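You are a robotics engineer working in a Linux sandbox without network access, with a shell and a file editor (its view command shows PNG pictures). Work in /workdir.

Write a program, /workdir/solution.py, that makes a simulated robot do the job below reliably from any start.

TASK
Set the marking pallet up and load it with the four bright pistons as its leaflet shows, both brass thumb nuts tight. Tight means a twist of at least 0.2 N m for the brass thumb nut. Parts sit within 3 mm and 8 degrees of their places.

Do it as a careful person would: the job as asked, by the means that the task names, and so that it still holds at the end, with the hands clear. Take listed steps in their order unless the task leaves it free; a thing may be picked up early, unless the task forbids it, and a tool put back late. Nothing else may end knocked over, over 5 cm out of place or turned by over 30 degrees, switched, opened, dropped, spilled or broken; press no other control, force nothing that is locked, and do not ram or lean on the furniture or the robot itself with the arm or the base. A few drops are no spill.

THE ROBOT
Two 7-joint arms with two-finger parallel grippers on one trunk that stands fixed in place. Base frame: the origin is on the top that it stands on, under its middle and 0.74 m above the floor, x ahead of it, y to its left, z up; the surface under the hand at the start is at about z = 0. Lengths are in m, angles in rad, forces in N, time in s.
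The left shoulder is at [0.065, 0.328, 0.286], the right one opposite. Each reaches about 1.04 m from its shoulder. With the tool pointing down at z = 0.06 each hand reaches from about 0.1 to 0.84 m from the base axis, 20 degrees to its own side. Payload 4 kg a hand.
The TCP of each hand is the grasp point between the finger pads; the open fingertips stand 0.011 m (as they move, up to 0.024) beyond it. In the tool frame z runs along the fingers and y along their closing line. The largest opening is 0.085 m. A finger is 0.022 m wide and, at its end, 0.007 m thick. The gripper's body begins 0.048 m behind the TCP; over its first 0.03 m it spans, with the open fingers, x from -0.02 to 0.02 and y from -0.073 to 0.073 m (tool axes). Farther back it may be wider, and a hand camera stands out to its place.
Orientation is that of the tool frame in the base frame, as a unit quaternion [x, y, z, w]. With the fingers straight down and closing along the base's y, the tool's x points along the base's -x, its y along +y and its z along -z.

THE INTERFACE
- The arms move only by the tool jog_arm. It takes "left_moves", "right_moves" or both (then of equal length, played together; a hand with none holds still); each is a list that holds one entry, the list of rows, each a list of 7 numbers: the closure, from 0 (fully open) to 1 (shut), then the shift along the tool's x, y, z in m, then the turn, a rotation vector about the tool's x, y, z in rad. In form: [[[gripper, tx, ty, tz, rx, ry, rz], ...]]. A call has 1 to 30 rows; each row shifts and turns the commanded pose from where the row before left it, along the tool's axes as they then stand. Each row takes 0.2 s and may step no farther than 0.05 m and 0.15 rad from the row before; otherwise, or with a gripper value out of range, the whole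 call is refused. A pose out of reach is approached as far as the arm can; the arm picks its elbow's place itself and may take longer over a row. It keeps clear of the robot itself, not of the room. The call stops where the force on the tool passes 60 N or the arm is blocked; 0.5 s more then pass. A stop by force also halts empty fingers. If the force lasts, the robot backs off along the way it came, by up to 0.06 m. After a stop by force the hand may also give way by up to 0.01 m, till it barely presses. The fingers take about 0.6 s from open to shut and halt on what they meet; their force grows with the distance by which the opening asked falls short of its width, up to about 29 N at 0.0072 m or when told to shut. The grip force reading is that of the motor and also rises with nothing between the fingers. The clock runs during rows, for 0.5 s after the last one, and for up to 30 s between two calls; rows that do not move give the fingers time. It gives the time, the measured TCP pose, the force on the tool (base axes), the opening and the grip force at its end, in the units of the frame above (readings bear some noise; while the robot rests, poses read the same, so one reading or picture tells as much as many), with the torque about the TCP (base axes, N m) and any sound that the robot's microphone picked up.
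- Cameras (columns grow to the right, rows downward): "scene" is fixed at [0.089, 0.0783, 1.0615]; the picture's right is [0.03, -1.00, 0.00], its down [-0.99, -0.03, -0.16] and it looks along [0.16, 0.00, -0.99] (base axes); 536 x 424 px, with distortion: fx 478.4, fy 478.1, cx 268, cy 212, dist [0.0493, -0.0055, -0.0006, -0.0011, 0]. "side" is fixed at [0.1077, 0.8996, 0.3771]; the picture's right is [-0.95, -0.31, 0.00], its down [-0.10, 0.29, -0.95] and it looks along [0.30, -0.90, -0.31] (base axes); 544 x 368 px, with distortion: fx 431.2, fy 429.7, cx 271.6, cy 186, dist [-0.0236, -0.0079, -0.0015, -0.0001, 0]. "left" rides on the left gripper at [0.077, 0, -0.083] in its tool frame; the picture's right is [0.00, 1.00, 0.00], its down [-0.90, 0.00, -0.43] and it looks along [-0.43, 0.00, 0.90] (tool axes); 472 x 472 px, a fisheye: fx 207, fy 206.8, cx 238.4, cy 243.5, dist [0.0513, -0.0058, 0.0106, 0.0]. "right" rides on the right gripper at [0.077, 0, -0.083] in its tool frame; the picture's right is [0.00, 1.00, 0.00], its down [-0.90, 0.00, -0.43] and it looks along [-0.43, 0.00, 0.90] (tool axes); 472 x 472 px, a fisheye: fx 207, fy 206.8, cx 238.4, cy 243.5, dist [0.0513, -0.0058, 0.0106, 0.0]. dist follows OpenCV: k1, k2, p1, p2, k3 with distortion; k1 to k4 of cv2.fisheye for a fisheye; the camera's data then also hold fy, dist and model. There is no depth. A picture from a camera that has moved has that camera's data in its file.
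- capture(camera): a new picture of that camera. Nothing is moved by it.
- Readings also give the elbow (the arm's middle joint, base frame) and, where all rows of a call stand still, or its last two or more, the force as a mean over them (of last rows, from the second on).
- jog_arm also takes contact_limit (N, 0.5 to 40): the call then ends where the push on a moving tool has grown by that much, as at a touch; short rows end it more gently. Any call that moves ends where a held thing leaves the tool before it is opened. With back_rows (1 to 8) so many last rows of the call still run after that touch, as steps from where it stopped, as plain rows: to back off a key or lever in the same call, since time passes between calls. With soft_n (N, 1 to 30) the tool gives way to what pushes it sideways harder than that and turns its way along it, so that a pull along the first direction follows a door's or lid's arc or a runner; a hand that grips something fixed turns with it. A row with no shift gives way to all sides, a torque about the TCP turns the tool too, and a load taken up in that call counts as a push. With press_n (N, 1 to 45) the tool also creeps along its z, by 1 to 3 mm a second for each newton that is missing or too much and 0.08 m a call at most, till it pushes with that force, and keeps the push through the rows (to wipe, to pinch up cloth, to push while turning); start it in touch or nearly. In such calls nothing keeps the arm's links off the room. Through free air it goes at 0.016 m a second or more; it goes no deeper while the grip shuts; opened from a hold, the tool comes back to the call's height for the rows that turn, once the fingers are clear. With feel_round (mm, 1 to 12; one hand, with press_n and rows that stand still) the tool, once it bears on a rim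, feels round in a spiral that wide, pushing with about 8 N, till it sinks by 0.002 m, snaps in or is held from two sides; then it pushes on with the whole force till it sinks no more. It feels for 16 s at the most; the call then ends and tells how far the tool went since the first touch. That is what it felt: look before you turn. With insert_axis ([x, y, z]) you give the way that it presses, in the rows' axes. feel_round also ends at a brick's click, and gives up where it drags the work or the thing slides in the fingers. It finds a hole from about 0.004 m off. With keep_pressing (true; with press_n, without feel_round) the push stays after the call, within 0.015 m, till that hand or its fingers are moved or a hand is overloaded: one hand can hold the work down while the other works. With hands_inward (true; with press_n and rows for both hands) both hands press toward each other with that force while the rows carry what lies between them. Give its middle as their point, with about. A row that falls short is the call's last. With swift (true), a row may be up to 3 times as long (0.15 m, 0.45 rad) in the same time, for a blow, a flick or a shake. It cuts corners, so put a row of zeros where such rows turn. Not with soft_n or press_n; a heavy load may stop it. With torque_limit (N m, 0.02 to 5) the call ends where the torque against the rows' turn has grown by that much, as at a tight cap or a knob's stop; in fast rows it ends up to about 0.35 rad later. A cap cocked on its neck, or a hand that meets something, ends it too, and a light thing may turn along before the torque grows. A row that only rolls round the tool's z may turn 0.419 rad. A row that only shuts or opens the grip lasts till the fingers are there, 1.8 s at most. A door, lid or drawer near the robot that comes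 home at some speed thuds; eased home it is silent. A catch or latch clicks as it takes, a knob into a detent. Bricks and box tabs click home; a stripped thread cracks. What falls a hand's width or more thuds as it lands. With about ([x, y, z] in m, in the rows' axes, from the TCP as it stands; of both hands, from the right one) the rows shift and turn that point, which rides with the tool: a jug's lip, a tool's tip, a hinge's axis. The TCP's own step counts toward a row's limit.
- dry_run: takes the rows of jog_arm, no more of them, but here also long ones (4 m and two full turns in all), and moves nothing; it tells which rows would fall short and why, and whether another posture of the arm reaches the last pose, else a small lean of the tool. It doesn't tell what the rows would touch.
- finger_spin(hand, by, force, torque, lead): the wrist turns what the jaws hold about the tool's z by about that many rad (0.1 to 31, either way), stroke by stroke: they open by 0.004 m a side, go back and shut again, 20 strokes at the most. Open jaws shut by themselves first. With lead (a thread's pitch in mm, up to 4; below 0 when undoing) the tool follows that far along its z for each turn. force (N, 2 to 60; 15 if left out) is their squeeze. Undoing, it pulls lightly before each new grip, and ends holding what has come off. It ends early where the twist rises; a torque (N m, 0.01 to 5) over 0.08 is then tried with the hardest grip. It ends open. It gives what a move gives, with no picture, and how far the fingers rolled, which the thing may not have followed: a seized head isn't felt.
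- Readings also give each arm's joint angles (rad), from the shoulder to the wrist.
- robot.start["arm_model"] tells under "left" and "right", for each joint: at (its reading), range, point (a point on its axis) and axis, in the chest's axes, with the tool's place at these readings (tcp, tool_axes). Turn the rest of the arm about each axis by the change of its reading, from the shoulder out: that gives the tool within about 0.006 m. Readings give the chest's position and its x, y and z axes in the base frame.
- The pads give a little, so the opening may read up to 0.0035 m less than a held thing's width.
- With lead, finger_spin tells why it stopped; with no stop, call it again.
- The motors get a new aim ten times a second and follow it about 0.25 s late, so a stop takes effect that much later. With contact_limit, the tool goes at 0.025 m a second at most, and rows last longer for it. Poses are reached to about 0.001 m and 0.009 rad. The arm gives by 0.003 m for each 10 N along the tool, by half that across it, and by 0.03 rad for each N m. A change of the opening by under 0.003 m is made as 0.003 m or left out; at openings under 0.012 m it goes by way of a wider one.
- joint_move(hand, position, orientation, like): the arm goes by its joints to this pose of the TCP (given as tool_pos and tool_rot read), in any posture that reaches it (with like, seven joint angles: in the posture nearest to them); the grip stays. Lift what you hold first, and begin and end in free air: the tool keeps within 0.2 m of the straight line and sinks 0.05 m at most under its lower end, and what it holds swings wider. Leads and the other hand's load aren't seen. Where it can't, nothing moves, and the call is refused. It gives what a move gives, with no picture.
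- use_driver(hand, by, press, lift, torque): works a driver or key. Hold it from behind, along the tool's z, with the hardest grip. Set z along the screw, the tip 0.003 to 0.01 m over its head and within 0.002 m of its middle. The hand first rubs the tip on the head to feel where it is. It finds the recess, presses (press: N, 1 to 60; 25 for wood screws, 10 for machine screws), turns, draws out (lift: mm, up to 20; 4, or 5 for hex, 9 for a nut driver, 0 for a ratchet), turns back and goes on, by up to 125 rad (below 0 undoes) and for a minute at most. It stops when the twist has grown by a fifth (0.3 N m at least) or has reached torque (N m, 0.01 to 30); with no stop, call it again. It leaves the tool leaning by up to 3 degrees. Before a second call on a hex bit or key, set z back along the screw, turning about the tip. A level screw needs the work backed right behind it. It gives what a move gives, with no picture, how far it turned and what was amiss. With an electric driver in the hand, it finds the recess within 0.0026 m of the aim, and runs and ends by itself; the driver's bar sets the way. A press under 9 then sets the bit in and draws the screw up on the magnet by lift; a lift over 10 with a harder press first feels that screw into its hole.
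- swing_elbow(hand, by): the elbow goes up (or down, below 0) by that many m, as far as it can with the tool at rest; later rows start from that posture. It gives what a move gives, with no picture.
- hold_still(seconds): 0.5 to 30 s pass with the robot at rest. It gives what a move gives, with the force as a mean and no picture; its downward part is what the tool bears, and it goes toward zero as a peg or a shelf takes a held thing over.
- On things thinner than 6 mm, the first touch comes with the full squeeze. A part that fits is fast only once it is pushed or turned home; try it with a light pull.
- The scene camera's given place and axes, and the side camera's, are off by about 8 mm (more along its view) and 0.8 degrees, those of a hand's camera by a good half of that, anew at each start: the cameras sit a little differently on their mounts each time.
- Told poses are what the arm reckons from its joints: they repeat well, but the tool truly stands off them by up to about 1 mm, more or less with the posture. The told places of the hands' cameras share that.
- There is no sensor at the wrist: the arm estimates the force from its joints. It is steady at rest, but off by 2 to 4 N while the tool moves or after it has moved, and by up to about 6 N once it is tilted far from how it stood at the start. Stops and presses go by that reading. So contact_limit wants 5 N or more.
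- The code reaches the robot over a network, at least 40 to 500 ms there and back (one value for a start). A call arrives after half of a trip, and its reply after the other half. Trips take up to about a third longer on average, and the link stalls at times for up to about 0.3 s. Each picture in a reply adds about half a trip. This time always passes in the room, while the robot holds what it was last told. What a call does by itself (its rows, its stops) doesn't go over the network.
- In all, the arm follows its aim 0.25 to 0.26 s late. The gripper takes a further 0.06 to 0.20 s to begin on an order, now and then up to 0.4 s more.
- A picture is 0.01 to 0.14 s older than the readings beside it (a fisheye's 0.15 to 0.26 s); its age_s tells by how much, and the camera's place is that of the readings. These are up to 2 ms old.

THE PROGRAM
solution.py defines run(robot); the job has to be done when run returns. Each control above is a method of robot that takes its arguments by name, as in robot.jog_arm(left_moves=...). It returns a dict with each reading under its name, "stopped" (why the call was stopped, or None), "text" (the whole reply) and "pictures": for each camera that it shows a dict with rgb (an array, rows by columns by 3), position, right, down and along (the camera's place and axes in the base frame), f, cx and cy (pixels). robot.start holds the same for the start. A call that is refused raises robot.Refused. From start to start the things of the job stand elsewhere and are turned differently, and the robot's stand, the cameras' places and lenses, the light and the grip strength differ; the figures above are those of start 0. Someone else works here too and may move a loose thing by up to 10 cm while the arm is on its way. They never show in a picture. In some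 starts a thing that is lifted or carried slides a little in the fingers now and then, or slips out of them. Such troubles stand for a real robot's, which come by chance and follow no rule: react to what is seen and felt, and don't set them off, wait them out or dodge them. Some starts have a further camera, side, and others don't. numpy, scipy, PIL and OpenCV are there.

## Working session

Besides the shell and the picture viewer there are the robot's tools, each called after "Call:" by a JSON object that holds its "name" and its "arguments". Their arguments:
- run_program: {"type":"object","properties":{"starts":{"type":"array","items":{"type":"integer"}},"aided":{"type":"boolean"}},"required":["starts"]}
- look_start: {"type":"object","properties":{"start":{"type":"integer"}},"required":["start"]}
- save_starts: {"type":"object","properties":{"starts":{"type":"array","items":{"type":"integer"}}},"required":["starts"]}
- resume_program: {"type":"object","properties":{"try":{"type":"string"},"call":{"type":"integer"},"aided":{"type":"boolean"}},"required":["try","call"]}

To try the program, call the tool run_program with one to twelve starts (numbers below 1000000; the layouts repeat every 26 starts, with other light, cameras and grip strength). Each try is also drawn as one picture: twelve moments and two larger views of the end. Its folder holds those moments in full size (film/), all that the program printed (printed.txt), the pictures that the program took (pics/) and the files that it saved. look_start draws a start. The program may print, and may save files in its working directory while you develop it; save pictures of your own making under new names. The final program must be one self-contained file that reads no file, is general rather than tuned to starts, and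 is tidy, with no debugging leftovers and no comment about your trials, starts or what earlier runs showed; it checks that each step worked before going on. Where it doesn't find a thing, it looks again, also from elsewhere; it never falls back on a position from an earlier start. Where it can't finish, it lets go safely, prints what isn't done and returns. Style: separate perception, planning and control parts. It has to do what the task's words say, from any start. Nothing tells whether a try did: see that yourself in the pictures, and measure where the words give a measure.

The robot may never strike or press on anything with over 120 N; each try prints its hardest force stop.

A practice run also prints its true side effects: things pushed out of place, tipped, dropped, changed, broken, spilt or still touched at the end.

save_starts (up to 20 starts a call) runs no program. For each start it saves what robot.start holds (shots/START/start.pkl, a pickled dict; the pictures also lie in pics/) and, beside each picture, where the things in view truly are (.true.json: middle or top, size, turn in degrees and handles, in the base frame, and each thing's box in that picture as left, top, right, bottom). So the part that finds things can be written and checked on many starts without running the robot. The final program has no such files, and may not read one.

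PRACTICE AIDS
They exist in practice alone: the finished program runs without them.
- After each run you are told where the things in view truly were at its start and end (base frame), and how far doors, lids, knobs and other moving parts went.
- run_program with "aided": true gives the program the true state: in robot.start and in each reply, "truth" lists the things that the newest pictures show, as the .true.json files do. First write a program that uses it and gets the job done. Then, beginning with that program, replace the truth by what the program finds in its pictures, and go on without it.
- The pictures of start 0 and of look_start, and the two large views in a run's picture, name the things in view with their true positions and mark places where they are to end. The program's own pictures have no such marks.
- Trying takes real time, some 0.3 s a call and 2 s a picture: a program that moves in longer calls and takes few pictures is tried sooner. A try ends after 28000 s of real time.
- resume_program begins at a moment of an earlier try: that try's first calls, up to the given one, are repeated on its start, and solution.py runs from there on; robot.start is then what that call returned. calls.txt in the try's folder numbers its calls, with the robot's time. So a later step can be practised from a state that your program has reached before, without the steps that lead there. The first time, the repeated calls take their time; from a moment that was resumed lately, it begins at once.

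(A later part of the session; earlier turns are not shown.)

```bash
cd /workdir; cat src/80_handler.py
```

```text
# ======================================================================================
# Control: taking and putting parts
# ======================================================================================


class Handler:
    """Takes parts and puts them down, and checks each move by sight and by feel."""

    def __init__(self, scout):
        self.scout, self.rig, self.scene = scout, scout.rig, scout.scene
        self.shunned = []

    # ---- where a part can go ----

    def place_targets(self, part):
        """The open places for a part on which no other part lies."""
        kind, strays = part.kind, joined(other.solid for other in self.scene.strays() if other is not part)
        targets = [place_target(kind, self.scene.pallet, goal) for goal in self.scene.open_goals(kind)]
        return [t for t in targets if strays.distance(apply(t.frames[0], kind.model.hull)).min() > 0]

    def bench_targets(self, part, stance):
        spots = spare_spots(self.scene, part, [arm.chain for arm in self.rig.arms], self.rig.stand)
        return bench_targets(part.kind, spots, stance)

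    def stopovers(self, part, stance, onward):
        """Ways of putting a part on the bench in a stance, by the cost of going on to one of some targets."""
        targets = self.bench_targets(part, stance)
        if np.isclose(stance[2, 2], math.cos(math.radians(TIPPING))):
            return [Target(target.frames, cost=3 * REGRASP) for target in targets]
        for arm in self.rig.arms if targets else ():
            planner, extra = self.scout.planner(arm, part), REGRASP + ARM_CHANGE * (arm is not self.scout.arm)
            grasps = planner.grasps_for(Part(part.kind, targets[0].frames[0], STEADY), onward)
            for target in targets:
                station = planner.picking(Part(part.kind, target.frames[0], STEADY), onward, grasps,
                                          limit=min(target.cost, min(t.cost for t in targets) + AWKWARD) - extra)
                target.cost = station.cost + extra if station else target.cost
        return sorted(targets, key=lambda target: target.cost)

    def best_way(self, part, targets, best=None):
        """The cost, arm and grasp that bring a part to one of some targets, unless a better way is known."""
        for arm in sorted(self.rig.arms, key=lambda arm: arm is not self.scout.arm) if targets else ():
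            extra = ARM_CHANGE * (arm is not self.scout.arm)
            station = self.scout.planner(arm, part).picking(
                part, targets, reachable_grasps(part), self.shunned, best[0] - extra if best else np.inf)
            best = (station.cost + extra, arm, station, targets) if station else best
        return best

    def choose(self, part):
        """How to take a part: to its place if that can well be done, else to where it can be gripped anew.

        A fallen part may have to be put down several times: in the open, and then more nearly upright.
        A fallen piston is always stood up first, so that its bore can be found.
        """
        targets = self.place_targets(part)
        way = None if part.fallen and part.kind in PISTONS else self.best_way(part, targets)
        for i, stance in enumerate(stances(part) if targets else ()):
            if not way or way[0] > (UNTRIED if i else AWKWARD):
                stopovers = self.stopovers(part, stance, targets)
                way, targets = self.best_way(part, stopovers, way), targets + stopovers[:16]
        return way and way[1:]

    def go_to_work(self, part, plan):
        """Takes the arm for which a plan gives the better station to its entry; gives the station."""
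        ways = [(arm, plan(self.scout.planner(arm, part))) for arm in self.rig.arms]
        arm, station = min(((arm, station) for arm, station in ways if station), default=(None, None),
                           key=lambda way: way[1].cost + ARM_CHANGE * (way[0] is not self.scout.arm))
        if station is None:
            raise Trouble(f"found no room for the fingers at the {part.kind.name}")
        self.scout.employ(arm)
        self.scout.go(arm, station.entry)
        return station

    # ---- taking ----

    def track(self, arm, part, planned, station, at_hand=False):
        """Looks at a part again, and gives the station's pose moved along with it.

        Between the fingers it can be hard to make out; unless it shows elsewhere, they are left to feel for it.
        """
        kind = planned.kind
        self.scene.update(self.rig.look(arm), part, FAIR if at_hand else np.inf)
        if at_hand and part not in self.scene.parts and self.scene.missing(kind):
            self.scene.parts.append(part)
        if part.goal is not None:
            raise Trouble(f"the {kind.name} is in its place already")
        distance, angle = kind.mismatch(part.frame, planned.frame, kind.is_round and part.fallen)
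        if part not in self.scene.parts or part.kind is not kind or distance > 0.007 or angle > 0.3:
            self.scene.expect_change(planned.middle, kind)
            raise Trouble(f"the {kind.name} is not where it was seen")
        return kind.twin(part.frame, planned.frame, kind.is_round) @ inverse(planned.frame) @ station.tool

    def grip(self, arm, part, planned, station, tool):
        """Brings the fingers round a part and shuts them."""
        kind, grip = part.kind, station.grip
        stopped = arm.jog(tool, step=0.005, pause=1, contact_limit=9)
        if stopped and gap(arm.tool, tool)[0] > 0.003:
            raise Trouble(f"the fingers met something on their way to the {kind.name}")
        tool = self.track(arm, part, planned, station, at_hand=True)
        if gap(tool, arm.aim)[0] > MM or gap(tool, arm.aim)[1] > 0.03:
            arm.jog(tool, step=0.003, contact_limit=9)
        hold = squared(grip, inverse(arm.tool) @ part.frame)
        arm.set_opening(0)
        if abs(arm.opening - grip.width) > 0.004:
            self.scene.expect_change(part.middle, kind)
            part.since = self.scene.epoch
            arm.set_opening(max(arm.opening, grip.width) + PLAY)
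            raise Trouble(f"the fingers did not shut on the {kind.name}")
        self.scene.parts.remove(part)
        arm.kind, arm.grip, arm.hold, arm.gripped = kind, grip, hold, hold

    def square_up(self, part):
        """Squeezes a part that leaves no room for a grip as it lies, which turns it square to the fingers."""
        station = self.go_to_work(part, lambda planner: planner.squeezing(part, self.shunned))
        arm, hover = self.scout.arm, station.tool @ pose(-HOVER * Z)
        self.shunned.append(station.tool)
        arm.set_opening(station.grip.width + PLAY)
        arm.jog(hover)
        arm.jog(station.tool, step=0.005, contact_limit=9)
        arm.set_opening(0)
        arm.set_opening(arm.opening + PLAY)
        arm.jog(hover, step=0.012)

    def take(self, part, arm, station):
        """Takes a part and lifts it; off the bench only just over its neighbours, so that it can't fall far."""
        planned = copy.copy(part)
        height = CARRY_HEIGHT if part.kind is MASK or part in self.scene.strays() else LOW_CARRY
        self.scout.employ(arm)
        self.shunned.append(station.tool)
        if not self.scout.reach(arm, station.entry):
            self.shunned += [station.tool] * 3
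            raise Trouble(f"found no way for the arm to the {part.kind.name}")
        arm.set_opening(self.scout.planner(arm, part).widest_opening(station.grip.width, station.tool))
        tool = self.track(arm, part, planned, station)
        if not part.trusted and part.kind.model.colour not in BRIGHT:
            raise Trouble(f"what was taken for a {part.kind.name} does not look like one from near")
        hover = tool @ pose(-HOVER * Z)
        arm.jog(hover)
        try:
            self.grip(arm, part, planned, station, tool)
        except Trouble:
            arm.jog(hover)
            raise
        self.shunned.clear()
        lift = max(least_lift(arm.kind), carry_lift(arm.kind, part.frame, height))
        if arm.chain.refine(arm.posture, shifted(arm.aim, (lift + 0.02) * Z), 8)[1] > MM:
            lift = least_lift(arm.kind)
        arm.rise(lift, step=0.015)
        self.scout.check_load(arm)

    def move(self, part):
        """Brings a part to its place, or to where it can be taken better; failing that, looks at things anew."""
        way = self.choose(part)
        if way:
            arm, station, targets = way
            self.take(part, arm, station)
            self.put(targets)
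            return
        if part.fallen:
            with contextlib.suppress(Trouble):
                self.square_up(part)
        self.scene.parts = [other for other in self.scene.parts if other is not part]
        self.scene.expect_change(self.scene.pallet[:3, 3], part.kind)
        self.scout.look_at(part.middle, 0.17)
        raise Trouble(f"found no way to bring the {part.kind.name} to its place")

    # ---- putting ----

    def measure_hold(self, arm):
        """Looks at the held part and the pallet in one picture."""
        self.scout.check_load(arm)
        view = self.rig.look(arm)
        fit = self.scene.find_held(view, arm.kind, arm.tool, arm.hold, arm.gripped, apply(arm.gripped, arm.grip.centre))
        if fit.support > 0.4:
            arm.hold = fit.frame
        view.blockers += arm.load().moved(arm.tool).grown(MM)
        self.scene.follow_pallet(view)
        return view

    def seat_pose(self, arm, station):
        """The tool's pose that has the held part at its target."""
        frame = station.tool @ station.hold
        if station.target.goal is not None:
            frame = arm.kind.twin(self.scene.pallet @ station.target.goal, frame)
        return frame @ inverse(arm.hold)

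    def descend(self, arm, seat):
        """Lets the held part straight down till it bears; gives how far over its seat that is."""
        arm.rise(seat[2, 3] - 0.002 - arm.aim[2, 3], step=0.003, contact_limit=8)
        self.scout.check_load(arm)
        return arm.tool[2, 3] - seat[2, 3]

    def lower(self, arm, seat):
        """Lets the held part down, feeling for the way in where it catches; tells whether it got near enough.

        The mask plate can catch on the studs' shoulders just over its place, so less slack lets it off at first.
        """
        arm.jog(shifted(seat, (arm.kind.entry - arm.kind.proud + 0.002) * Z))
        for attempt in range(3):
            if attempt:
                arm.feel_for_hole(10, 0.003)
            slack = 0.0025 if arm.kind in PISTONS else 0.0015 if arm.kind is MASK and attempt < 2 else 0.005
            if self.descend(arm, seat) < slack:
                return True
        return False

    def peck(self, arm, seat, rim, offset, axes):
        """Lets the held pin down at the likeliest spot still untried, till its tip is past a rim.

        The rim's height and the offset round which the spots lie, along some axes, count from the seat.
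        """
        spots = np.array(list(itertools.product(np.linspace(-4, 4, 21) * MM, repeat=len(axes)))) @ axes
        odds, height = np.exp(-0.5 * (norm(spots) / 0.0015) ** 2), arm.tool[2, 3] - seat[2, 3]
        for _ in range(4 * len(axes) + 1):
            if height > rim - 0.003:
                hover = min(height + 0.002, rim + 0.007)
                arm.jog(shifted(seat, offset + spots[np.argmax(odds)] + hover * Z), step=0.003)
                height = self.descend(arm, seat)
                odds *= ramp(norm((offset + spots - (arm.tool - seat)[:3, 3])[:, :2]), 0.001, 0.003)
        return height <= rim - 0.003

    def thread_pin(self, arm, seat, goal):
        """Finds the hole in the tab, then swings the tab till the pin finds the pallet's hole too.

        Feeling round under load would swing the pin between the pads, so it is lifted between tries.
        """
        offset = self.scene.tab_offset(goal)
        offset *= norm(offset) > 0.8 * MM
        if not self.peck(arm, seat, PIN.entry, offset, [X, Y]):
            return False
        over_hole = (arm.aim - seat)[:3, 3] * [1, 1, 0] - offset
        return (self.peck(arm, seat, PIN.entry - TAB_HEIGHT * MM, over_hole, [self.scene.pallet[:3, 0]])
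                and (arm.tool[2, 3] - seat[2, 3] < 0.003 or self.descend(arm, seat) < 0.005))

    def insert(self, arm, station):
        """Lines the held part up over its target by sight and lets it down; tells whether it got there."""
        kind, goal = arm.kind, station.target.goal
        entry = 0.0 if goal is None else kind.entry
        seat = self.seat_pose(arm, station)
        arm.jog(shifted(seat, (arm.aim[2, 3] - seat[2, 3]) * Z))
        arm.jog(shifted(seat, (entry + 0.007) * Z), step=0.005, pause=1, contact_limit=12)
        view = self.measure_hold(arm)
        seat = self.seat_pose(arm, station)
        if gap(arm.tool, shifted(seat, (entry + 0.007) * Z))[0] > 0.012:
            return False
        if goal is None:
            return self.descend(arm, shifted(seat, -0.004 * Z)) < 0.012
        if kind is PIN:
            self.scene.follow_tab(view, goal)
            return self.thread_pin(arm, seat, goal)
        return self.lower(arm, shifted(seat, kind.proud * Z))

    def bring(self, arm, targets):
        """Carries the held part to one of some targets; gives the station if it's ready to be let go there."""
        shunned = []
        for _ in range(4):
            station = targets and self.scout.planner(arm).placing(arm.kind, arm.grip, arm.hold, targets, shunned)
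            if not station:
                break
            if not self.scout.reach(arm, station.entry):
                shunned.append(station.tool)
                continue
            arm.play([np.zeros(6)])
            self.measure_hold(arm)
            seat = self.seat_pose(arm, station)
            targets = [t if t.goal is None else place_target(arm.kind, self.scene.pallet, t.goal) for t in targets]
            if gap(seat, station.tool)[0] > 0.02 or gap(seat, station.tool)[1] > 0.2:
                continue
            height = arm.aim[2, 3]
            if self.insert(arm, station):
                return station
            arm.rise(max(0.0, height - arm.aim[2, 3]), step=0.012)
            targets = [t for t in targets if t.goal is not None or not t.shares_spot(station.target)]
        return None

    def draw_back(self, arm, width):
        """Opens the fingers, lifts them clear and gives a picture of what they held."""
        arm.set_opening(max(arm.opening, width + PLAY))
        arm.rise(0.05, step=0.012, pause=1)
        return self.rig.look(arm)

    def let_go(self, arm, station):
        """Releases the held part, and looks whether it stays where it was put.

        A pin that lies on its tab looks much like one that stands in it, so in doubt it is identified afresh.
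        """
        scene, kind, goal, frame = self.scene, arm.kind, station.target.goal, arm.tool @ arm.hold
        if goal is not None:
            frame = shifted(kind.twin(scene.pallet @ goal, frame, kind.symmetry == 1), kind.proud * Z)
        arm.kind = None
        view = self.draw_back(arm, arm.grip.width)
        part = scene.find_seated(view, kind, frame)
        scene.parts.append(part)
        if kind is PIN and goal is not None:
            scene.follow_tab(view, goal)
        if kind is not PIN or part.score > 0.7:
            scene.notice_seated(part)
        if part.goal is not None or part.score > SURE and scene.stud_under(part) is not None:
            scene.follow_pallet(view)
        else:
            scene.expect_change(frame[:3, 3], kind)
            scene.update(view, part)
        arm.rise(max(0.0, arm.chain.tool(station.entry)[2, 3] - arm.aim[2, 3]))

    def put(self, targets):
        """Puts the held part at one of some targets, or failing that on the bench."""
        arm = self.scout.arm
        station = self.bring(arm, targets)
        if station is None:
            self.put_aside(arm)
        else:
            self.let_go(arm, station)

    def put_aside(self, arm):
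        """Puts the held part on a free spot of the bench, or failing that right where it is."""
        part = Part(arm.kind, arm.tool @ arm.hold, LEANING)
        tries = (self.bring(arm, self.bench_targets(part, stance)) for stance in stances(part))
        station = next(filter(None, tries), None)
        if station is None:
            arm.rise(-apply(arm.tool, arm.balls()[:, :3])[:, 2].min(), step=0.004, contact_limit=8)
            station = Station(arm.tool, arm.posture, 0.0, Target(None), arm.grip, arm.hold)
        self.let_go(arm, station)

    # ---- the thumb nuts ----

    def felt_twist(self, arm):
        """Turns a nut a little with the hardest grip; its twist is what the wrist loses on letting go."""
        arm.set_opening(0)
        arm.jog(arm.aim @ flat_pose(0, 0, 0, 0.1))
        gripped = arm.torque[2]
        arm.set_opening(NUT.width + PLAY)
        return gripped - arm.torque[2]

    def screw_down(self, arm, tool):
        """Spins a nut down its stud and tightens it; tells whether it is felt to be tight.

        A leaning hand wanders off the nut as it spins, so it is set back on it more often.
        """
        stint = 15.0 if np.pi - tilt_of(tool) < 0.02 else 5.0
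        for spun in np.arange(0, 80, stint):
            height = max(NUT.proud - spun / (2 * np.pi) * THREAD_PITCH * MM, MM)
            aim = shifted(tool @ flat_pose(0, 0, 0, yaw_of(inverse(tool) @ arm.aim)), height * Z)
            arm.set_opening(NUT.width + 2 * PLAY)
            if arm.jog(aim, step=0.005, contact_limit=9) and gap(arm.tool, aim)[0] > 0.004:
                return False
            if arm.spin(stint, 1.6 * TIGHT, THREAD_PITCH):
                arm.make_room_to_roll(0.9)
                twists = []
                while len(twists) < 8 and max(twists, default=0) < 1.25 * TIGHT:
                    twists.append(self.felt_twist(arm))
                if max(twists) > TIGHT:
                    return True
        return False

    def tighten(self, nut):
        """Tightens a nut that sits on its stud; it counts once it is felt to be tight and seen to be down."""
        scene, seat = self.scene, self.scene.pallet @ self.scene.stud_under(nut)
        station = self.go_to_work(nut, lambda planner: planner.spinning(seat))
        arm = self.scout.arm
        tight = self.screw_down(arm, station.tool)
        view = self.draw_back(arm, NUT.width + PLAY)
        seen = scene.find_seated(view, NUT, seat, nut)
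        if tight:
            scene.claim_goal(seen)
        if seen.goal is None:
            scene.expect_change(seat[:3, 3], NUT)
            scene.update(view, nut)
            raise (Trouble if tight else Fruitless)("a thumb nut is not tight yet")
        vars(nut).update(vars(seen))
```

```bash
cd /workdir; cat src/60_space.py src/65_planner.py
```

```text
# ======================================================================================
# Planning: free space, postures and routes
# ======================================================================================

SWIVELS = np.radians([0, -15, 15, -30, 30, -50, 50, -75, 75])
LEVERS = np.array([0.7, 0.7, 0.45, 0.55, 0.25, 0.33, 0.1])
LINK_RADII = np.array([0.066] * 4 + [0.06] * 5 + [0.05] * 2)
RAISED = np.array([0, 0.1, 0, 1.15, 0, 1.75, 0])
ROUTE_MARGIN, SIGHT = 0.014, 0.03


@functools.lru_cache(maxsize=None)
def hand_balls(opening, grain):
    """The hand as balls, from the fingertips back, with the sharp corners that meet things first."""
    hand = hand_solid(opening)
    corners = [(x * PAD_WIDTH / 2, y * (opening / 2 + out), fingertip(opening), 0)
               for x in (-1, 1) for y in (-1, 1) for out in (0, 0.007)]
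    corners += [np.array(corner) * MM for corner in (
        (37, 0, -86, 3), (89, 0, -79, 3), *((-53, y, z, 3) for y in (-14, 14) for z in (-84, -119)))]
    body = np.vstack([hand.balls(grain), fittings().balls(0.014), corners])
    return body[np.argsort(-body[:, 2])]


def travel(a, b):
    """About how far the arm's farthest points go between two postures."""
    return norm((a - b) * LEVERS)


class Space:
    """What one arm has to keep clear of, and the postures and routes that do."""

    def __init__(self, chain, solid):
        self.chain, self.solid = chain, solid

    def hand_room(self, tools, body):
        """The clearance of balls that ride on the tool, for each of its poses."""
        room = np.full(tools.shape[:-2], SIGHT)
        for chunk in np.array_split(body, -(-len(body) // 48)):
            points = apply(tools, chunk[:, :3])
            near = self.solid.around(points, chunk[:, 3].max() + SIGHT)
            room = np.minimum(room, (near.distance(points) - chunk[:, 3]).min(axis=-1))
        return room

    def arm_room(self, q, body):
        """The clearance of the links from the room, and of the hand from the upper arm."""
        shoulder, elbow, wrist, tool = (v[..., None, :] if v.shape[-1] == 3 else v for v in self.chain.joints(q))
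        back = apply(tool, [-0.17 * Z])
        points = np.concatenate([a + np.array(shares)[:, None] * (b - a) for a, b, shares in (
            (shoulder, elbow, (0.45, 0.63, 0.82, 1)), (elbow, wrist, (0.2, 0.4, 0.6, 0.8, 1)),
            (wrist, back, (0.5, 1)))], axis=-2)
        room = (self.solid.around(points, 0.1).distance(points) - LINK_RADII).min(axis=-1)
        hand, upper = apply(tool, body[:, :3]) - shoulder, elbow - shoulder
        share = np.clip(np.sum(hand * upper, axis=-1) / self.chain.upper ** 2, 0, 1)
        own = norm(hand - share[..., None] * upper) - body[:, 3] - LINK_RADII[0]
        return np.minimum(room, own.min(axis=-1))

    def room(self, q, body):
        return np.minimum(self.arm_room(q, body), self.hand_room(self.chain.tool(q), body))

    def postures(self, tools, *onward):
        """For each pose the easiest posture and its cost, and those at poses that follow from it."""
        body = hand_balls(0.04, 0.02)
        found = np.zeros((1 + len(onward), len(tools), 7))
        costs = np.full(len(tools), np.inf)
        reach = norm(tools[:, :3, 3] - self.chain.hand * tools[:, :3, 2] - self.chain.shoulder)
        possible = (reach > 0.235) & (reach < self.chain.upper + self.chain.fore - 0.004)
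        for swivel in SWIVELS:
            todo = np.nonzero(possible & (costs > swivel ** 2 + 0.25))[0]
            if not len(todo):
                break
            q, good = self.chain.solve(tools[todo], swivel)
            chain = [q]
            for goals in onward:
                there, miss = self.chain.refine(q, goals[todo], 4)
                good &= (miss < MM) & (np.abs(there - q).max(axis=-1) < 1.0)
                chain.append(there)
            chain = np.array(chain)
            slack = self.chain.slack(chain).min(axis=0)
            room = self.arm_room(chain, body).min(axis=0)
            cost = (swivel ** 2 + np.sum(ramp(slack, 0.25, 0.0) ** 2, axis=-1)
                    + ramp(chain[..., 3].min(axis=0), 0.6, 0.1) + ramp(room, SIGHT, 0.0))
            better = good & (slack.min(axis=-1) > 0.04) & (room > 0.004) & (cost < costs[todo])
            costs[todo[better]], found[:, todo[better]] = cost[better], chain[:, better]
        return costs, *found

    def route(self, start, goal, body):
        """Postures between which straight moves of the joints are free, or None."""
        ends = np.array([start, goal])
        end_room = self.room(ends, body)

        def is_free(q):
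            away = np.stack([travel(q, end) for end in ends], axis=-1)
            return self.room(q, body) > np.minimum(ROUTE_MARGIN, (end_room - 2 * MM + 0.05 * away).min(axis=-1))

        nodes, verdicts = ends, {}
        for vias in self.detours(ends):
            vias = vias[(self.chain.slack(vias).min(axis=-1) > 0.05) & is_free(vias)]
            nodes = np.vstack([nodes, vias[:40]])
            lengths = travel(nodes[:, None], nodes) + 0.05
            for edge, free in verdicts.items():
                lengths[edge] = lengths[edge[::-1]] = lengths[edge] if free else np.inf
            for _ in range(80):
                reached, previous = dijkstra(lengths, indices=1, return_predecessors=True)
                if np.isinf(reached[0]):
                    break
                path = [0]
                while path[-1] != 1:
                    path.append(int(previous[path[-1]]))
                for edge in zip(path, path[1:]):
                    if edge not in verdicts:
                        a, b = nodes[list(edge)]
                        steps = np.linspace(a, b, 3 + int(np.abs(a - b) @ LEVERS / 0.025))
                        verdicts[edge] = verdicts[edge[::-1]] = is_free(steps).all()
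                    if not verdicts[edge]:
                        lengths[edge] = lengths[edge[::-1]] = np.inf
                        break
                else:
                    return nodes[path[1:]]
        return None

    def detours(self, ends):
        """Ever wilder postures to pass through: the straight way lifted, then drawn in, then any."""
        line = np.linspace(*ends, 5)
        tools = self.chain.tool(line)
        yield np.vstack([self.chain.refine(line, shifted(tools, lift * Z))[0] for lift in (0.03, 0.07, 0.13, 0.22)])
        yield np.vstack([line + share * (RAISED - line) * [0, 1, 1, 1, 1, 1, 0] for share in (0.4, 0.7, 1)])
        chance = np.random.default_rng(0)
        for spread in (0.25, 0.5, 0.8, 1.1):
            yield ends[0] + chance.random((120, 1)) * (ends[1] - ends[0]) + chance.normal(0, spread, (120, 7))
# ======================================================================================
# Planning: grasps and viewpoints
# ======================================================================================

YAWS = np.radians(np.arange(0, 360, 15))
CARRY_HEIGHT, LOW_CARRY, HOVER = 0.12, 0.065, 0.07
PLAY, LEAST_ROOM = 0.009, 0.0012
REGRASP, ARM_CHANGE, AWKWARD, UNTRIED = 2.0, 3.0, 8.0, 40.0
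LEVELLEST = math.radians(100)    # the least angle between the fingers and straight up


def lean_cost(angle):
    return 0.5 * (angle / math.radians(25)) ** 2 + 5 * ramp(np.degrees(angle), 61, 80)


@dataclass(eq=False)
class Grasp:
    """A pose of the tool in a part's axes."""

    cost: float
    grip: Grip
    tool: np.ndarray


def pad_fits(grip, pitch):
    """The grasps at one pitch in which the pads cover a good part of a grip's faces."""
    across = np.linspace(-1, 1, 9) * min(grip.length / 2, 0.45 * PAD_WIDTH)
    face, below = (np.stack(np.broadcast_arrays(across[:, None], 0, heights), axis=-1).reshape(-1, 3)
                   for heights in (np.linspace(-0.5, 0.5, 12) * grip.height,
                                   -grip.height / 2 - np.linspace(0.6, 8, 6) * MM))
    tip, matrix = fingertip(grip.width), turn(Y, math.radians(pitch)) @ TOOL_DOWN
    asides, depths = (v.ravel() for v in np.meshgrid([0, -3.5, 3.5, -7, 7, -10, 10], np.r_[-2:5:0.5, 5:14]))
    tools = pose((np.outer(depths * MM - tip, Z) - np.outer(asides * MM, X)) @ matrix.T, matrix)
    covered, too_low = (np.mean((np.abs(p[..., 0]) < PAD_WIDTH / 2) & (p[..., 2] < tip), axis=1)
                        for p in (apply(inverse(tools), points) for points in (face, below)))
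    good = (covered > (0.2 if grip.length and abs(pitch) > 30 else 0.42)) & ((too_low == 0) | (abs(pitch) >= 90))
    costs = grip.cost + 2.5 * (1 - covered) + 3.3 * ramp(covered, 0.42, 0.2) + 0.012 * asides ** 2 - 0.002 * depths
    return [Grasp(cost, grip, grip.frame @ tool) for cost, tool in zip(costs[good], tools[good])]


@functools.lru_cache(maxsize=None)
def grasps_of(kind):
    """For each grip and pitch, the grasps that keep the hand clear of the part itself, the best first."""
    own, found = Space(None, kind.model.solid + kind.model.solid.moved(flat_pose(0, 0, 0, np.pi))), []
    for grip in kind.grips:
        for pitch in sorted({sign * pitch for pitch in grip.pitches for sign in (-1, 1)} - {-180}):
            grasps = sorted(pad_fits(grip, pitch), key=lambda grasp: grasp.cost)
            if grasps:
                room = own.hand_room(np.array([grasp.tool for grasp in grasps]), hand_balls(grip.width + PLAY, 0))
                found.append(list(itertools.compress(grasps, room > LEAST_ROOM)))
    return [grasps for grasps in found if grasps]


def approaches(part, grip):
    """Turns of a grasp about the part's axis, skews that the fingers take out as they shut, and costs."""
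    kind, frame = part.kind, part.frame
    yaws, rolls = YAWS if kind.is_round else YAWS[::12], [0.0]
    if kind.is_round and 0.2 < tilt_of(frame) < 2.9:
        yaws = yaws + math.atan2(frame[2, 1], frame[2, 0])
    elif not kind.symmetry:
        yaws = yaws - yaw_of(frame)
    elif kind in SPIGOTS and grip is kind.grips[0] and apply(frame, kind.model.hull)[:, 2].min() < 5 * MM:
        rolls = np.radians([0, -7, 7, -14, 14])
    yaws, rolls = (v.ravel() for v in np.meshgrid(yaws, rolls))
    bore_hidden = np.abs(np.cos(yaws)) * (kind in PISTONS and not part.fallen)
    return (pose(matrix=turn(Z, yaws)), pose(grip.centre) @ pose(matrix=turn(X, rolls)) @ pose(-grip.centre),
            1.5 * bore_hidden + 50 * rolls ** 2)


def reachable_grasps(part):
    """For each grip and pitch, some unlike grasps that come from above and stay over what the part rests on."""
    floor, found = max(apply(part.frame, part.kind.model.hull)[:, 2].min() - 2 * MM, LEAST_ROOM), []
    for grasps in grasps_of(part.kind):
        spins, skews, _ = approaches(part, grasps[0].grip)
        tools = part.frame @ skews @ spins @ np.array([grasp.tool for grasp in grasps])[:, None]
        body = hand_balls(grasps[0].grip.width + PLAY, 0)
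        tips = apply(tools, body[body[:, 3] == 0, :3])[..., 2].min(axis=-1)
        chosen = []
        for grasp in itertools.compress(grasps, ((tips > floor) & (tilt_of(tools) > LEVELLEST)).any(axis=1)):
            if all(norm((grasp.tool - other.tool)[:3, 3]) > 2.4 * MM for other in chosen):
                chosen.append(grasp)
        found.append(chosen)
    return found


def squared(grip, hold):
    """How a part sits in the tool's axes once the pads have turned and centred it."""
    across = grip.frame[:3, 1] * (hold[1, :3] @ grip.frame[:3, 1]) if grip.length else hold[1, :3] * [1, 1, 0]
    centre = apply(hold, grip.centre)
    return shifted(turned(hold, swing(hold[:3, :3] @ unit(across), Y), centre), -centre[1] * Y)


def aversion(tools, shunned):
    """The cost of poses that are much like some that did not work."""
    costs = np.zeros(len(tools))
    for tool in shunned:
        alike = np.sum(tools[:, :3, :3] * tool[:3, :3], axis=(1, 2)) > 1 + 2 * math.cos(0.4)
        costs += 5.0 * (alike & (norm(tools[:, :3, 3] - tool[:3, 3]) < 0.02))
    return costs


def shallowness(part, grip, tools):
    """The cost of pads that hardly reach below the middle of a round part that lies on its side."""
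    if grip.length or abs(part.frame[2, 2]) > 0.7:
        return 0.0
    corners = apply(tools, [(side * PAD_WIDTH / 2, 0, fingertip(grip.width)) for side in (-1, 1)])
    return 8 * ramp(apply(part.frame, grip.centre)[2] - corners[..., 2].min(axis=-1), 0.003, 0.0005)


def least_lift(kind):
    return max(kind.entry + 0.008, 0.03)


def carry_lift(kind, frame, height=CARRY_HEIGHT):
    """How far a part in this pose has to rise to be carried at a height."""
    return max(height - apply(frame, kind.model.hull)[:, 2].min(), 0.04)


@dataclass
class Target:
    """Poses that all put a part at one of its places, or on the bench with the cost of going on from there."""

    frames: np.ndarray
    goal: np.ndarray = None
    cost: float = 0.0

    def shares_spot(self, other):
        return norm((self.frames[0] - other.frames[0])[:2, 3]) < 0.05

    def tools(self, kind, holds):
        """The tool's poses for each hold; where a round part's turn doesn't matter, it isn't heeded."""
        if kind.is_round and (self.goal is None or not kind.symmetry):
            across = np.where(np.abs(holds[:, 1, 2:3]) < 0.7, holds[:, 1], holds[:, 0])
            holds = holds @ pose(matrix=turn(Z, -np.arctan2(across[:, 0], across[:, 1])))
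        return self.frames @ inverse(holds)[:, None]


def place_target(kind, pallet, goal):
    yaws = np.arange(kind.symmetry) * 2 * np.pi / kind.symmetry if kind.symmetry else YAWS
    return Target(pallet @ goal @ pose(matrix=turn(Z, yaws)), goal)


def stances(part):
    """The turns in which a part may be put on the bench: ever less upright, and at last as it lies.

    A spigot tips upright most gently with its tab up, but is reached most easily on the side where it lies.
    """
    kind, tilt, lying = part.kind, tilt_of(part.frame), part.frame[:3, :3]
    tilts = [0] + [lower for lower in (TIPPING, 90) if lower in kind.falls and (lower < 90 or tilt > 2)]
    turns = [turn(Y if kind.is_round else -X, math.radians(lower)) for lower in tilts]
    if kind in SPIGOTS and part.fallen:
        turns.append(turn(unit(np.cross(Z, lying[2])), -math.radians(TIPPING)))
    return turns + [turn(Y, tilt) if kind.is_round else lying]


def bench_targets(kind, spots, tipped):
    """The different ways of putting a part, turned like this, at some spots of the bench.

    A lying pin is let go just over the bench, for it lies too low for leaning fingers.
    """
    if kind.is_round and abs(tipped[2, 2]) > 0.99:
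        ways = [turn(Z, YAWS) @ tipped]
    else:
        twins = turn(Z, YAWS[::12] if kind.symmetry != 1 else YAWS[:1])
        ways = [turn(Z, yaw) @ tipped @ twins for yaw in YAWS[:24 // kind.symmetry if tipped[2, 2] == 1 else 24:3]]
    height = -(kind.model.hull @ tipped[2]).min() + 0.006 * (kind is PIN and abs(tipped[2, 2]) < 0.1)
    return [Target(pose(spot + height * Z - turns @ kind.model.middle * [1, 1, 0], turns), cost=UNTRIED)
            for spot in spots for turns in ways]


@dataclass
class Station:
    """A pose of the tool at a part, the posture from which it gets there, and the part in the tool's axes."""

    tool: np.ndarray
    entry: np.ndarray
    cost: float
    target: Target
    grip: Grip
    hold: np.ndarray


class Planner:
    """Chooses how one arm takes, puts and views things."""

    def __init__(self, chain, solid, posture):
        self.space, self.posture = Space(chain, solid), posture

    def stations(self, width, tools, entries, *onward):
        """Costs of working at these poses, and the postures at their entries."""
        costs, postures = np.full(len(tools), np.inf), np.zeros((len(tools), 7))
        body, tilts = hand_balls(width + PLAY, 0), tilt_of(tools)
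        lowest = apply(tools, body[body[:, 3] > 0.01, :3])[..., 2].min(axis=-1)
        todo = np.nonzero((lowest > 0.01) & (tilts > LEVELLEST))[0]
        room = self.space.hand_room(tools[todo], body) if len(todo) else np.zeros(0)
        todo, room = todo[room > LEAST_ROOM], room[room > LEAST_ROOM]
        if len(todo):
            cost, _, postures[todo], *_ = self.space.postures(*(poses[todo] for poses in (tools, entries, *onward)))
            todo, room, cost = (values[np.isfinite(cost)] for values in (todo, room, cost))
        if len(todo):
            ends = np.array([poses[todo] for poses in (entries, *onward)])
            free = self.space.hand_room(ends, hand_balls(width + PLAY, 0.012)).min(axis=0)
            for share in (0.15, 0.35, 0.65):
                room = np.minimum(room, self.space.hand_room(ends + (1 - share) * (tools[todo] - ends), body).min(axis=0))
            cost += lean_cost(np.pi - tilts[todo]) + ramp(room, 0.008, 0) + ramp(free, SIGHT, 0)
            costs[todo] = np.where((free > 0) & (room > LEAST_ROOM), cost, np.inf)
        return costs, postures

    def drops(self, kind, grip, holds, targets):
        """For each hold and each pose of some targets: the cost, the tool's pose, the entry and the target."""
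        tools = np.concatenate([target.tools(kind, holds) for target in targets], axis=1)
        owners = [target for target in targets for _ in target.frames]
        lifts = np.concatenate([[carry_lift(kind, t.frames[0]) * Z] * len(t.frames) for t in targets])
        costs, postures = self.stations(grip.width, tools.reshape(-1, 4, 4), shifted(tools, lifts).reshape(-1, 4, 4))
        costs = costs.reshape(tools.shape[:2]) + [target.cost for target in owners]
        return costs, tools, postures.reshape(*costs.shape, 7), owners

    def placing(self, kind, grip, hold, targets, shunned=()):
        """The best way to put a part, held in this pose of the tool's axes, at one of some targets."""
        (costs,), (tools,), (postures,), owners = self.drops(kind, grip, hold[None], targets)
        costs += 0.5 * travel(postures, self.posture) + aversion(tools, shunned)
        i = np.argmin(costs)
        return Station(tools[i], postures[i], costs[i], owners[i], grip, hold) if np.isfinite(costs[i]) else None

    def grasps_for(self, part, targets):
        """The best two grasps of each grip and pitch with which a part can be put at one of some targets."""
        kind = part.kind
        spins = pose(matrix=turn(Z, YAWS[:1] if not kind.symmetry else YAWS[:12] if kind.is_round else YAWS[::12]))

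        def serves(grasp):
            return np.isfinite(self.drops(kind, grasp.grip, inverse(spins @ grasp.tool), targets)[0]).any()

        return [list(itertools.islice(filter(serves, grasps[:5]), 2)) for grasps in reachable_grasps(part)]

    def picking(self, part, targets, grasps, shunned=(), limit=np.inf):
        """The best way to take a part so that it can then be put at one of some targets."""
        kind, best = part.kind, None
        ways_in = {grip: approaches(part, grip) for grip in kind.grips}
        tilts = tilt_of(np.array([part.frame] + [target.frames[0] for target in targets]))
        options = []
        for grasp in itertools.chain(*grasps):
            leans = np.abs(np.pi - tilt_of(grasp.tool) - tilts)
            leaning = np.where(leans < np.pi - LEVELLEST + 0.25, lean_cost(leans), np.inf)
            options.append((grasp.cost + leaning[0] + leaning[1:] + [t.cost + 0.3 for t in targets], grasp))
        for least, grasp in sorted(options, key=lambda option: option[0].min()):
            hopeful = list(itertools.compress(targets, least < limit))
            if not hopeful:
                break
            spins, skews, extra = ways_in[grasp.grip]
            tools = part.frame @ skews @ spins @ grasp.tool
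            costs, postures = self.stations(grasp.grip.width, tools, tools @ pose(-HOVER * Z),
                                            shifted(tools, least_lift(kind) * Z))
            costs += grasp.cost + extra + 0.3 * travel(postures, self.posture) + 3 * tools[:, 2, 1] ** 2
            costs += aversion(tools, shunned) + shallowness(part, grasp.grip, tools)
            usable = [i for i in np.argsort(costs)[:48 // len(hopeful[0].frames)] if costs[i] < limit]
            if usable:
                holds = inverse(spins[usable] @ grasp.tool)
                totals, _, ends, owners = self.drops(kind, grasp.grip, holds, hopeful)
                totals += costs[usable, None] + 0.3 * travel(postures[usable, None], ends)
                i, j = np.unravel_index(np.argmin(totals), totals.shape)
                if totals[i, j] < limit:
                    limit = totals[i, j]
                    best = Station(tools[usable[i]], postures[usable[i]], limit, owners[j], grasp.grip, holds[i])
        return best

    def squeezing(self, part, shunned):
        """The best pose from which to shut the fingers on a part at any angle, just over what it lies on."""
        hull, found = apply(part.frame, part.kind.model.hull) - part.middle, []
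        leans, asides = (v.ravel() for v in np.meshgrid(np.radians(range(-45, 46, 15)), range(-12, 13, 4)))
        heights = hull[:, 2].min() + 2 * MM + np.abs(np.sin(leans)) * PAD_WIDTH / 2
        for heading in turn(Z, np.radians(np.arange(0, 360, 7.5))):
            across, matrices = hull @ heading[:, 1], heading @ turn(Y, leans) @ TOOL_DOWN
            width, fingers = 0.002 * math.ceil(np.ptp(across) / 0.002), matrices[..., 2]
            tips = np.stack(np.broadcast_arrays(asides * MM, across.min() + width / 2, heights), axis=-1) @ heading.T
            tools = pose(part.middle + tips + 0.016 * fingers * [1, 1, 0] - fingertip(0.01) * fingers, matrices)
            if width + PLAY < FULL_OPENING:
                costs, postures = self.stations(width, tools, tools @ pose(-HOVER * Z))
                costs += 0.02 * asides ** 2 + 0.3 * travel(postures, self.posture) + aversion(tools, shunned)
                i = np.argmin(costs)
                found.append(Station(tools[i], postures[i], costs[i], None, Grip(part.frame, width, 0, 0), None))
        return min((s for s in found if np.isfinite(s.cost)), key=lambda station: station.cost, default=None)

    def spinning(self, seat):
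        """The best pose from which to spin a nut down to its seat: the most upright one."""
        grasp = min(itertools.chain(*grasps_of(NUT)), key=lambda grasp: grasp.cost - tilt_of(grasp.tool))
        rim = pose(grasp.grip.centre)
        for lean in np.radians([0, 2, 4, 6, 8, 11]):
            leans = turn(Z, YAWS[::3]) @ turn(X, lean) @ turn(Z, -YAWS[::3]) if lean else np.eye(3)[None]
            turns = pose(matrix=leans[:, None] @ turn(Z, YAWS[::2])).reshape(-1, 4, 4)
            tools = seat @ rim @ turns @ inverse(rim) @ grasp.tool
            costs, postures = self.stations(NUT.width, tools, shifted(tools, 0.05 * Z))
            costs += 20 * lean + travel(postures, self.posture)
            if np.isfinite(costs.min()):
                i = np.argmin(costs)
                return Station(tools[i], postures[i], costs[i], None, grasp.grip, inverse(tools[i]) @ seat)
        return None

    def widest_opening(self, width, tool):
        """How far the fingers can be opened round a part without meeting its neighbours."""
        for play in (0.026, 0.02, 0.014):
            if self.space.hand_room(tool, hand_balls(width + play, 0)) > 0.004:
                return width + play
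        return width + PLAY

    def vantage(self, point, distance, yaw=None, pitch=0.0, bearing=(0.0, 0.0)):
        """A posture that shows a point, near a wished yaw and pitch of the tool and at a bearing in its x and y."""
        yaws, pitches, scales = (v.ravel() for v in np.meshgrid(
            YAWS, np.radians([0, -15, 15, -30, 30, -45, 45]), [1, 1.3]))
        matrices = turn(Z, yaws) @ turn(Y, pitches) @ TOOL_DOWN
        eyes = point - matrices @ unit([*np.tan(bearing), 1]) * (distance * scales)[:, None]
        tools = pose(eyes - matrices @ HAND_CAMERA, matrices)
        wishes = 6 * (pitches - pitch) ** 2 + 3 * (scales - 1) + (0 if yaw is None else 2 * wrap(yaws - yaw) ** 2)
        wishes += 20 * np.maximum(0, self.space.chain.shoulder[0] + 0.08 - tools[:, 0, 3])
        wishes[self.space.hand_room(tools, hand_balls(FULL_OPENING, 0.014)) < ROUTE_MARGIN] = np.inf
        order = [i for i in np.argsort(wishes) if np.isfinite(wishes[i])
                 and self.space.solid.entry(eyes[i], point) > 1 - 0.07 / distance]
        for chunk in np.array_split(order, len(order) // 48 + 1):
            if len(chunk):
                costs, postures = self.space.postures(tools[chunk])
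                costs += wishes[chunk] + 0.8 * travel(postures, self.posture)
                if np.isfinite(costs.min()):
                    return postures[np.argmin(costs)]
        return None


def rest_posture(chain, solid):
    """A posture that holds an arm high and out to its own side."""
    bearings = math.copysign(1, chain.shoulder[1]) * np.radians([50, 35, 65, 20, 0])
    postures = (RAISED + [(bearing, lean, 0, 0, 0, 0, 0) for lean in (0, 0.2) for bearing in bearings]) * chain.sense
    room = Space(chain, solid).room(postures, hand_balls(FULL_OPENING, 0.014))
    return postures[np.argmax(np.minimum(room, 0.025))]


def spare_spots(scene, part, chains, stand):
    """Free places on the bench, within easy reach, where a part can be stood to be gripped anew."""
    cells, vacant = scene.ground.bare_spots()
    things = scene.obstacles(part)[1:]
    room = np.minimum(things.distance(cells + 0.01 * Z), things.distance(cells + 0.1 * Z) - 0.03)
    reach = np.min([np.abs(norm((cells - chain.shoulder)[:, :2]) - 0.45) for chain in chains], axis=0)
    girth = norm(part.kind.model.hull[:, :2]).max()
    costs = 40 * np.maximum(0, girth + 0.045 - room) + 30 * reach ** 2 + norm(cells - scene.pallet[:3, 3])
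    costs += 8 * np.maximum(0, 0.25 - stand.distance(cells + 0.05 * Z)) + 4 * ramp(cells[:, 0], 0.15, 0.05) + 1.5 * ~vacant
    costs[room < girth + 0.008] = np.inf
    spots = []
    while len(spots) < 4 and np.isfinite(costs.min(initial=np.inf)):
        cell = cells[np.argmin(costs)]
        spots.append(cell)
        costs[norm(cells - cell) < 0.1] = np.inf
    return spots
```

```bash
cd /workdir; cat dev/hooks.py | head -120; echo ------; cat dev/drop.py; awk 'length>120{print FILENAME": "FNR": "length}' src/*.py
```

```text
# ---------------- dev hooks ----------------
import pickle, time, sys, os, traceback
np.set_printoptions(precision=3, suppress=True, linewidth=220)
def show(F): return '(%.1f %.1f %.1f) yaw %.1f tilt %.1f' % (*(F[:3, 3] * 1000), np.degrees(yaw_of(F)), np.degrees(tilt_of(F)))
def rel(A, B):
    D = inverse(A) @ B
    return 'd %s r %s' % ((D[:3, 3] * 1000).round(1), np.degrees(rotvec(D[:3, :3])).round(1))
DEV = dict(n=0, job=None)
class Recorder:
    def __init__(s, robot):
        s._r, s.Refused, s.start = robot, robot.Refused, robot.start
        s.f = type(robot).__name__ != 'Fake'
        s.dump('start', {}, robot.start)
    def dump(s, name, kw, r):
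        if not s.f: return
        if isinstance(r, dict):
            r = dict(r); r['pictures'] = {c: {**p, 'rgb': int(np.asarray(p['rgb']).sum())} for c, p in r.get('pictures', {}).items()}
        with open('log_%02d.pkl' % (DEV['n'] // 150), 'ab') as f: pickle.dump((name, kw, r), f)
    def __getattr__(s, name):
        def call(**kw):
            DEV['n'] += 1
            try: r = getattr(s._r, name)(**kw)
            except s.Refused as e:
                s.dump(name, kw, str(e)); print('  #%d REFUSED' % DEV['n'], name, e); raise
            s.dump(name, kw, r)
            if name == 'capture': print('  #%d capture' % DEV['n']); return r
            side = kw.get('hand') or ('left' if 'left_moves' in kw else 'right')
            extra = ' | '.join(l.replace('the force on the tool changed by as much as was asked; the commanded pose now lies on the row\'s line, as far along as the tool got', 'TOUCH').replace(' (left hand)', '').replace('the left tool went since the first touch', 'went') for l in r['text'].split('\n') if not l.startswith(('time', 'left_', 'right_', 'chest', 'right joints', 'left joints')))
            opts = {k: v for k, v in kw.items() if k not in ('hand', 'position', 'orientation', 'like', 'left_moves', 'right_moves', 'insert_axis')}
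            p = np.array(r[side + '_tool_pos']) * 1000
            aim = [a for a in DEV['job'].scout.rig.arms if a.side == side][0].aim
            err = (p - aim[:3, 3] * 1000).round(1) if name == 'jog_arm' else ''
            print('  #%d %s %s %s %s e%s F%s op %.1f t %.0f %s' % (DEV['n'], side[0], name[:5], opts or '', p.round(1), err, np.array(r[side + '_ft_force']), r[side + '_opening'] * 1000, r['time'], extra))
            return r
        return call
def trace(cls, name, after=None, before=None):
    f = getattr(cls, name)
    def g(*a, **k):
        if before: before(*a, **k)
        t = time.process_time(); r = f(*a, **k)
        if after: after(r, time.process_time() - t, *a, **k)
        return r
    setattr(cls, name, g)
def ptxt(p): return '%s %s sc %.2f gr %.2f %s' % (p.kind.name, show(p.frame), p.score, p.grain * 1000, 'S' if p.spread is STEADY else 'L') + (' bore %.1f' % p.bore if p.kind in PISTONS else '')
def before_update(sc, view, focus=None, enough=0): DEV['parts'] = list(sc.parts); DEV['old'] = None if focus is None else focus.frame
def after_update(r, t, sc, view, focus=None, enough=0):
    for p in sc.parts:
        if p not in DEV['parts']: print('     + ' + ptxt(p))
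    for p in DEV['parts']:
        if p not in sc.parts: print('     - ' + ptxt(p))
    if focus is not None: print('     focus', ptxt(focus), rel(DEV['old'], focus.frame))
    if t > 3: print('     update %.1f s' % t)
trace(Scene, 'update', after_update, before_update)
_held = Scene.find_held
Scene.find_held = lambda sc, *a: _held(*a)
trace(Scene, 'find_held', lambda r, t, sc, v, k, tool, hold, *a: print('     held sup %.2f n %d' % (r.support, r.counts[0]), 'shift', ((apply(r.frame, k.model.middle) - apply(hold, k.model.middle)) * 1000).round(1), 'rot', np.degrees(rotvec(r.frame[:3, :3] @ hold[:3, :3].T)).round(1)))
trace(Scene, 'fit_pallet', lambda r, t, sc, m, v, F, reaches: reaches and print('     pallet sup %.2f n %d' % (r.support, r.counts[0]), rel(sc.pallet, r.frame)))
trace(Handler, 'felt_twist', lambda r, t, *a: print('== TWIST %.3f' % r))
trace(Scout, 'inspect', None, lambda s: print('== INSPECT'))
trace(Scene, 'find_seated', lambda r, t, sc, v, k, F, *a: print('     seated', ptxt(r), 'vs release', rel(F, r.frame), 'vs goal', min((rel(sc.pallet @ g, k.twin(r.frame, sc.pallet @ g)) for g in k.goals if norm((sc.pallet @ g - r.frame)[:2, 3]) < .02), default='')))
trace(Scene, 'follow_tab', lambda r, t, sc, v, g: print('     tab hole off by', (sc.tab_offset(g) * 1000).round(1)))
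trace(Planner, 'spinning', lambda r, t, *a: print('== SPIN', None if r is None else 'lean %.0f cost %.1f' % (180 - np.degrees(tilt_of(r.tool)), r.cost)))
trace(Planner, 'squeezing', lambda r, t, pl, p, s: print('== SQUEEZE', ptxt(p), r and '%s w %.0f cost %.1f' % (show(r.tool), r.grip.width * 1000, r.cost)))
trace(Handler, 'choose', lambda r, t, j, p: print('== NOWAY', ptxt(p)) if not r else print('== PICK', ptxt(p), r[0].side, 'cost %.1f pitch %.0f grip %d' % (r[1].cost, 180 - np.degrees(tilt_of(r[1].hold)), p.kind.grips.index(r[1].grip)), 'goal' if r[1].target.goal is not None else 'STAGE%.0f' % np.degrees(tilt_of(r[1].target.frames[0])), '%.1fs' % t))
trace(Planner, 'placing', lambda r, t, *a: print('== PUT', None if r is None else '%s cost %.1f' % (show(r.tool @ r.hold), r.cost)))
trace(Scout, 'calibrate', lambda r, t, j, a: print('== mount', show(a.mount), 'pallet', show(j.scene.pallet)))
trace(Scout, 'survey', lambda r, t, j: print('== SURVEY\n' + '\n'.join('     ' + ptxt(p) for p in sorted(j.scene.parts, key=lambda p: p.kind.name))))
def save_state(j, kind):
    j = j.scout
    if not j.rig.robot.f: return
    sc = j.scene
    st = dict(n=DEV['n'], start={k: v for k, v in DEV['start'].items() if k != 'pictures'}, arm=j.arm.side, ground={k: getattr(sc.ground, k).astype(bool) for k in ('bare', 'filled', 'searched', 'vacant')}, clutter=vars(sc.clutter),
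              scene={k: getattr(sc, k) for k in ('pallet', 'kit', 'leaflets', 'bench_end', 'changed')},
              arms={a.side: dict(mount=a.mount, rest=a.rest, closure=a.closure, aim=a.aim) for a in j.rig.arms},
              parts=[(STEPS.index(p.kind), p.frame, p.spread is STEADY, p.score, p.grain, [i for i, g in enumerate(p.kind.goals) if g is p.goal], p.bore) for p in sc.parts], upset=[STEPS.index(k) for k in sc.upset])
    pickle.dump(st, open('state_%03d.pkl' % DEV['n'], 'wb')); print('== STATE', DEV['n'], kind.name)
trace(Job, 'advance', None, save_state)
def guard(cls, name):
    f = getattr(cls, name)
    def g(*a, **k):
        try: return f(*a, **k)
        except Trouble: raise
        except Exception: print('CRASH in', name); traceback.print_exc(file=sys.stdout); raise
    setattr(cls, name, g)
for c, n in ((Job, 'advance'), (Scout, 'inspect'), (Scout, 'survey'), (Handler, 'put_aside')): guard(c, n)
_run, _init = run, Job.__init__
def init(j, robot):
    _init(j, robot); DEV['job'] = j
Job.__init__ = init
def load_state(j):
    st, sc = DEV['state'], j.scene
    vars(sc).update(st['scene']); vars(sc.ground).update(st['ground']); sc.ground.filled = sc.ground.filled.astype(int); sc.clutter = Solid(**st['clutter'])
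    for a in j.rig.arms:
        vars(a).update(st['arms'][a.side])
        if a.side == st['arm']: j.arm = a
    sc.upset |= {STEPS[k] for k in st.get('upset', [])}
    for k, F, steady, score, grain, g, *bore in st['parts']:
        sc.parts.append(Part(STEPS[k], F, STEADY if steady else LEANING, score, 0, grain, STEPS[k].goals[g[0]] if g else None, 0, 0))
def run(robot):
    DEV['start'] = robot.start
    if RESUME:
        sts = [pickle.load(open(f if f[0] == '/' else '/workdir/runs/%s/state_%03d.pkl' % (f.split(':')[0], int(f.split(':')[1])), 'rb')) for f in RESUME.split(',')]
        st = DEV['state'] = min(sts, key=lambda st: sum(norm(a['aim'][:3, 3] - robot.start[s + '_tool_pos']) for s, a in st['arms'].items())); DEV['n'] = st['n']
        robot.start.setdefault('arm_model', st['start']['arm_model']); robot.start.setdefault('pictures', {})
        Scout.survey = load_state
    t = time.time()
    try: _run(Recorder(robot))
    except Exception: print('CRASH'); traceback.print_exc(file=sys.stdout)
    print('real %.0f s cpu %.0f s calls %d' % (time.time() - t, time.process_time(), DEV['n']))
------


# ---------------- dev test: opens the fingers now and then after a lift, to practise picking up fallen parts ----------------
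QUOTA = {BLUE_SPIGOT: 2, RED_SPIGOT: 1, PIN: 2, WIDE_PISTON: 1, NARROW_PISTON: 1, KEY: 1, SLEEVE: 1, MASK: 0, NUT: 1}
_take = Handler.take
def take(h, part, arm, station):
    if 'rng' not in DEV: DEV['rng'] = np.random.default_rng(int(abs(h.scene.pallet[0, 3]) * 1e7) + DEV.get('seed', 0))
    rng, kind, fresh = DEV['rng'], part.kind, not part.fallen and DEV.get('just') is not part.kind
    _take(h, part, arm, station)
    DEV['just'] = None
    if QUOTA[kind] and fresh:
        QUOTA[kind] -= 1; DEV['just'] = kind
        arm = h.scout.arm
        way = unit((h.scene.pallet - arm.tool)[:3, 3] * [1, 1, 0]) * rng.uniform(0, 0.05) + rng.normal(0, 0.004, 3) - rng.uniform(0, 0.03) * Z
        arm.jog(shifted(arm.aim, way) @ pose(matrix=rotation(rng.normal(0, 0.06, 3))), contact_limit=12)
        print('== DROP', kind.name, show(arm.tool @ arm.hold))
        arm.set_opening(arm.opening + 0.006); arm.set_opening(0)
        DEV['refund'] = 1
        h.scout.check_load(arm)
Handler.take = take
GIVEN_UP = []
_open = Scene.open_goals
Scene.open_goals = lambda sc, kind: [] if kind in GIVEN_UP else _open(sc, kind)
def work(j):
    tries = {kind: 12 + 2 * len(kind.goals) for kind in STEPS}
    while kind := j.scene.next_kind():
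        if tries[kind] <= 0:
            print('== GIVE UP', kind.name); GIVEN_UP.append(kind)
            if kind in SPIGOTS or kind in (SLEEVE, MASK): return
            continue
        tries[kind] -= 1
        try:
            j.advance(kind)
            if not j.scene.open_goals(kind): j.scout.inspect()
        except Trouble as trouble:
            print(trouble); j.free_hands(); tries[kind] -= 3 * isinstance(trouble, Fruitless)
        tries[kind] += DEV.pop('refund', 0)
Job.work = work
src/30_parts.py: 133: 121
src/56_ground.py: 27: 121
src/58_scene.py: 394: 121
src/58_scene.py: 433: 121
src/65_planner.py: 204: 122
src/65_planner.py: 342: 123
```

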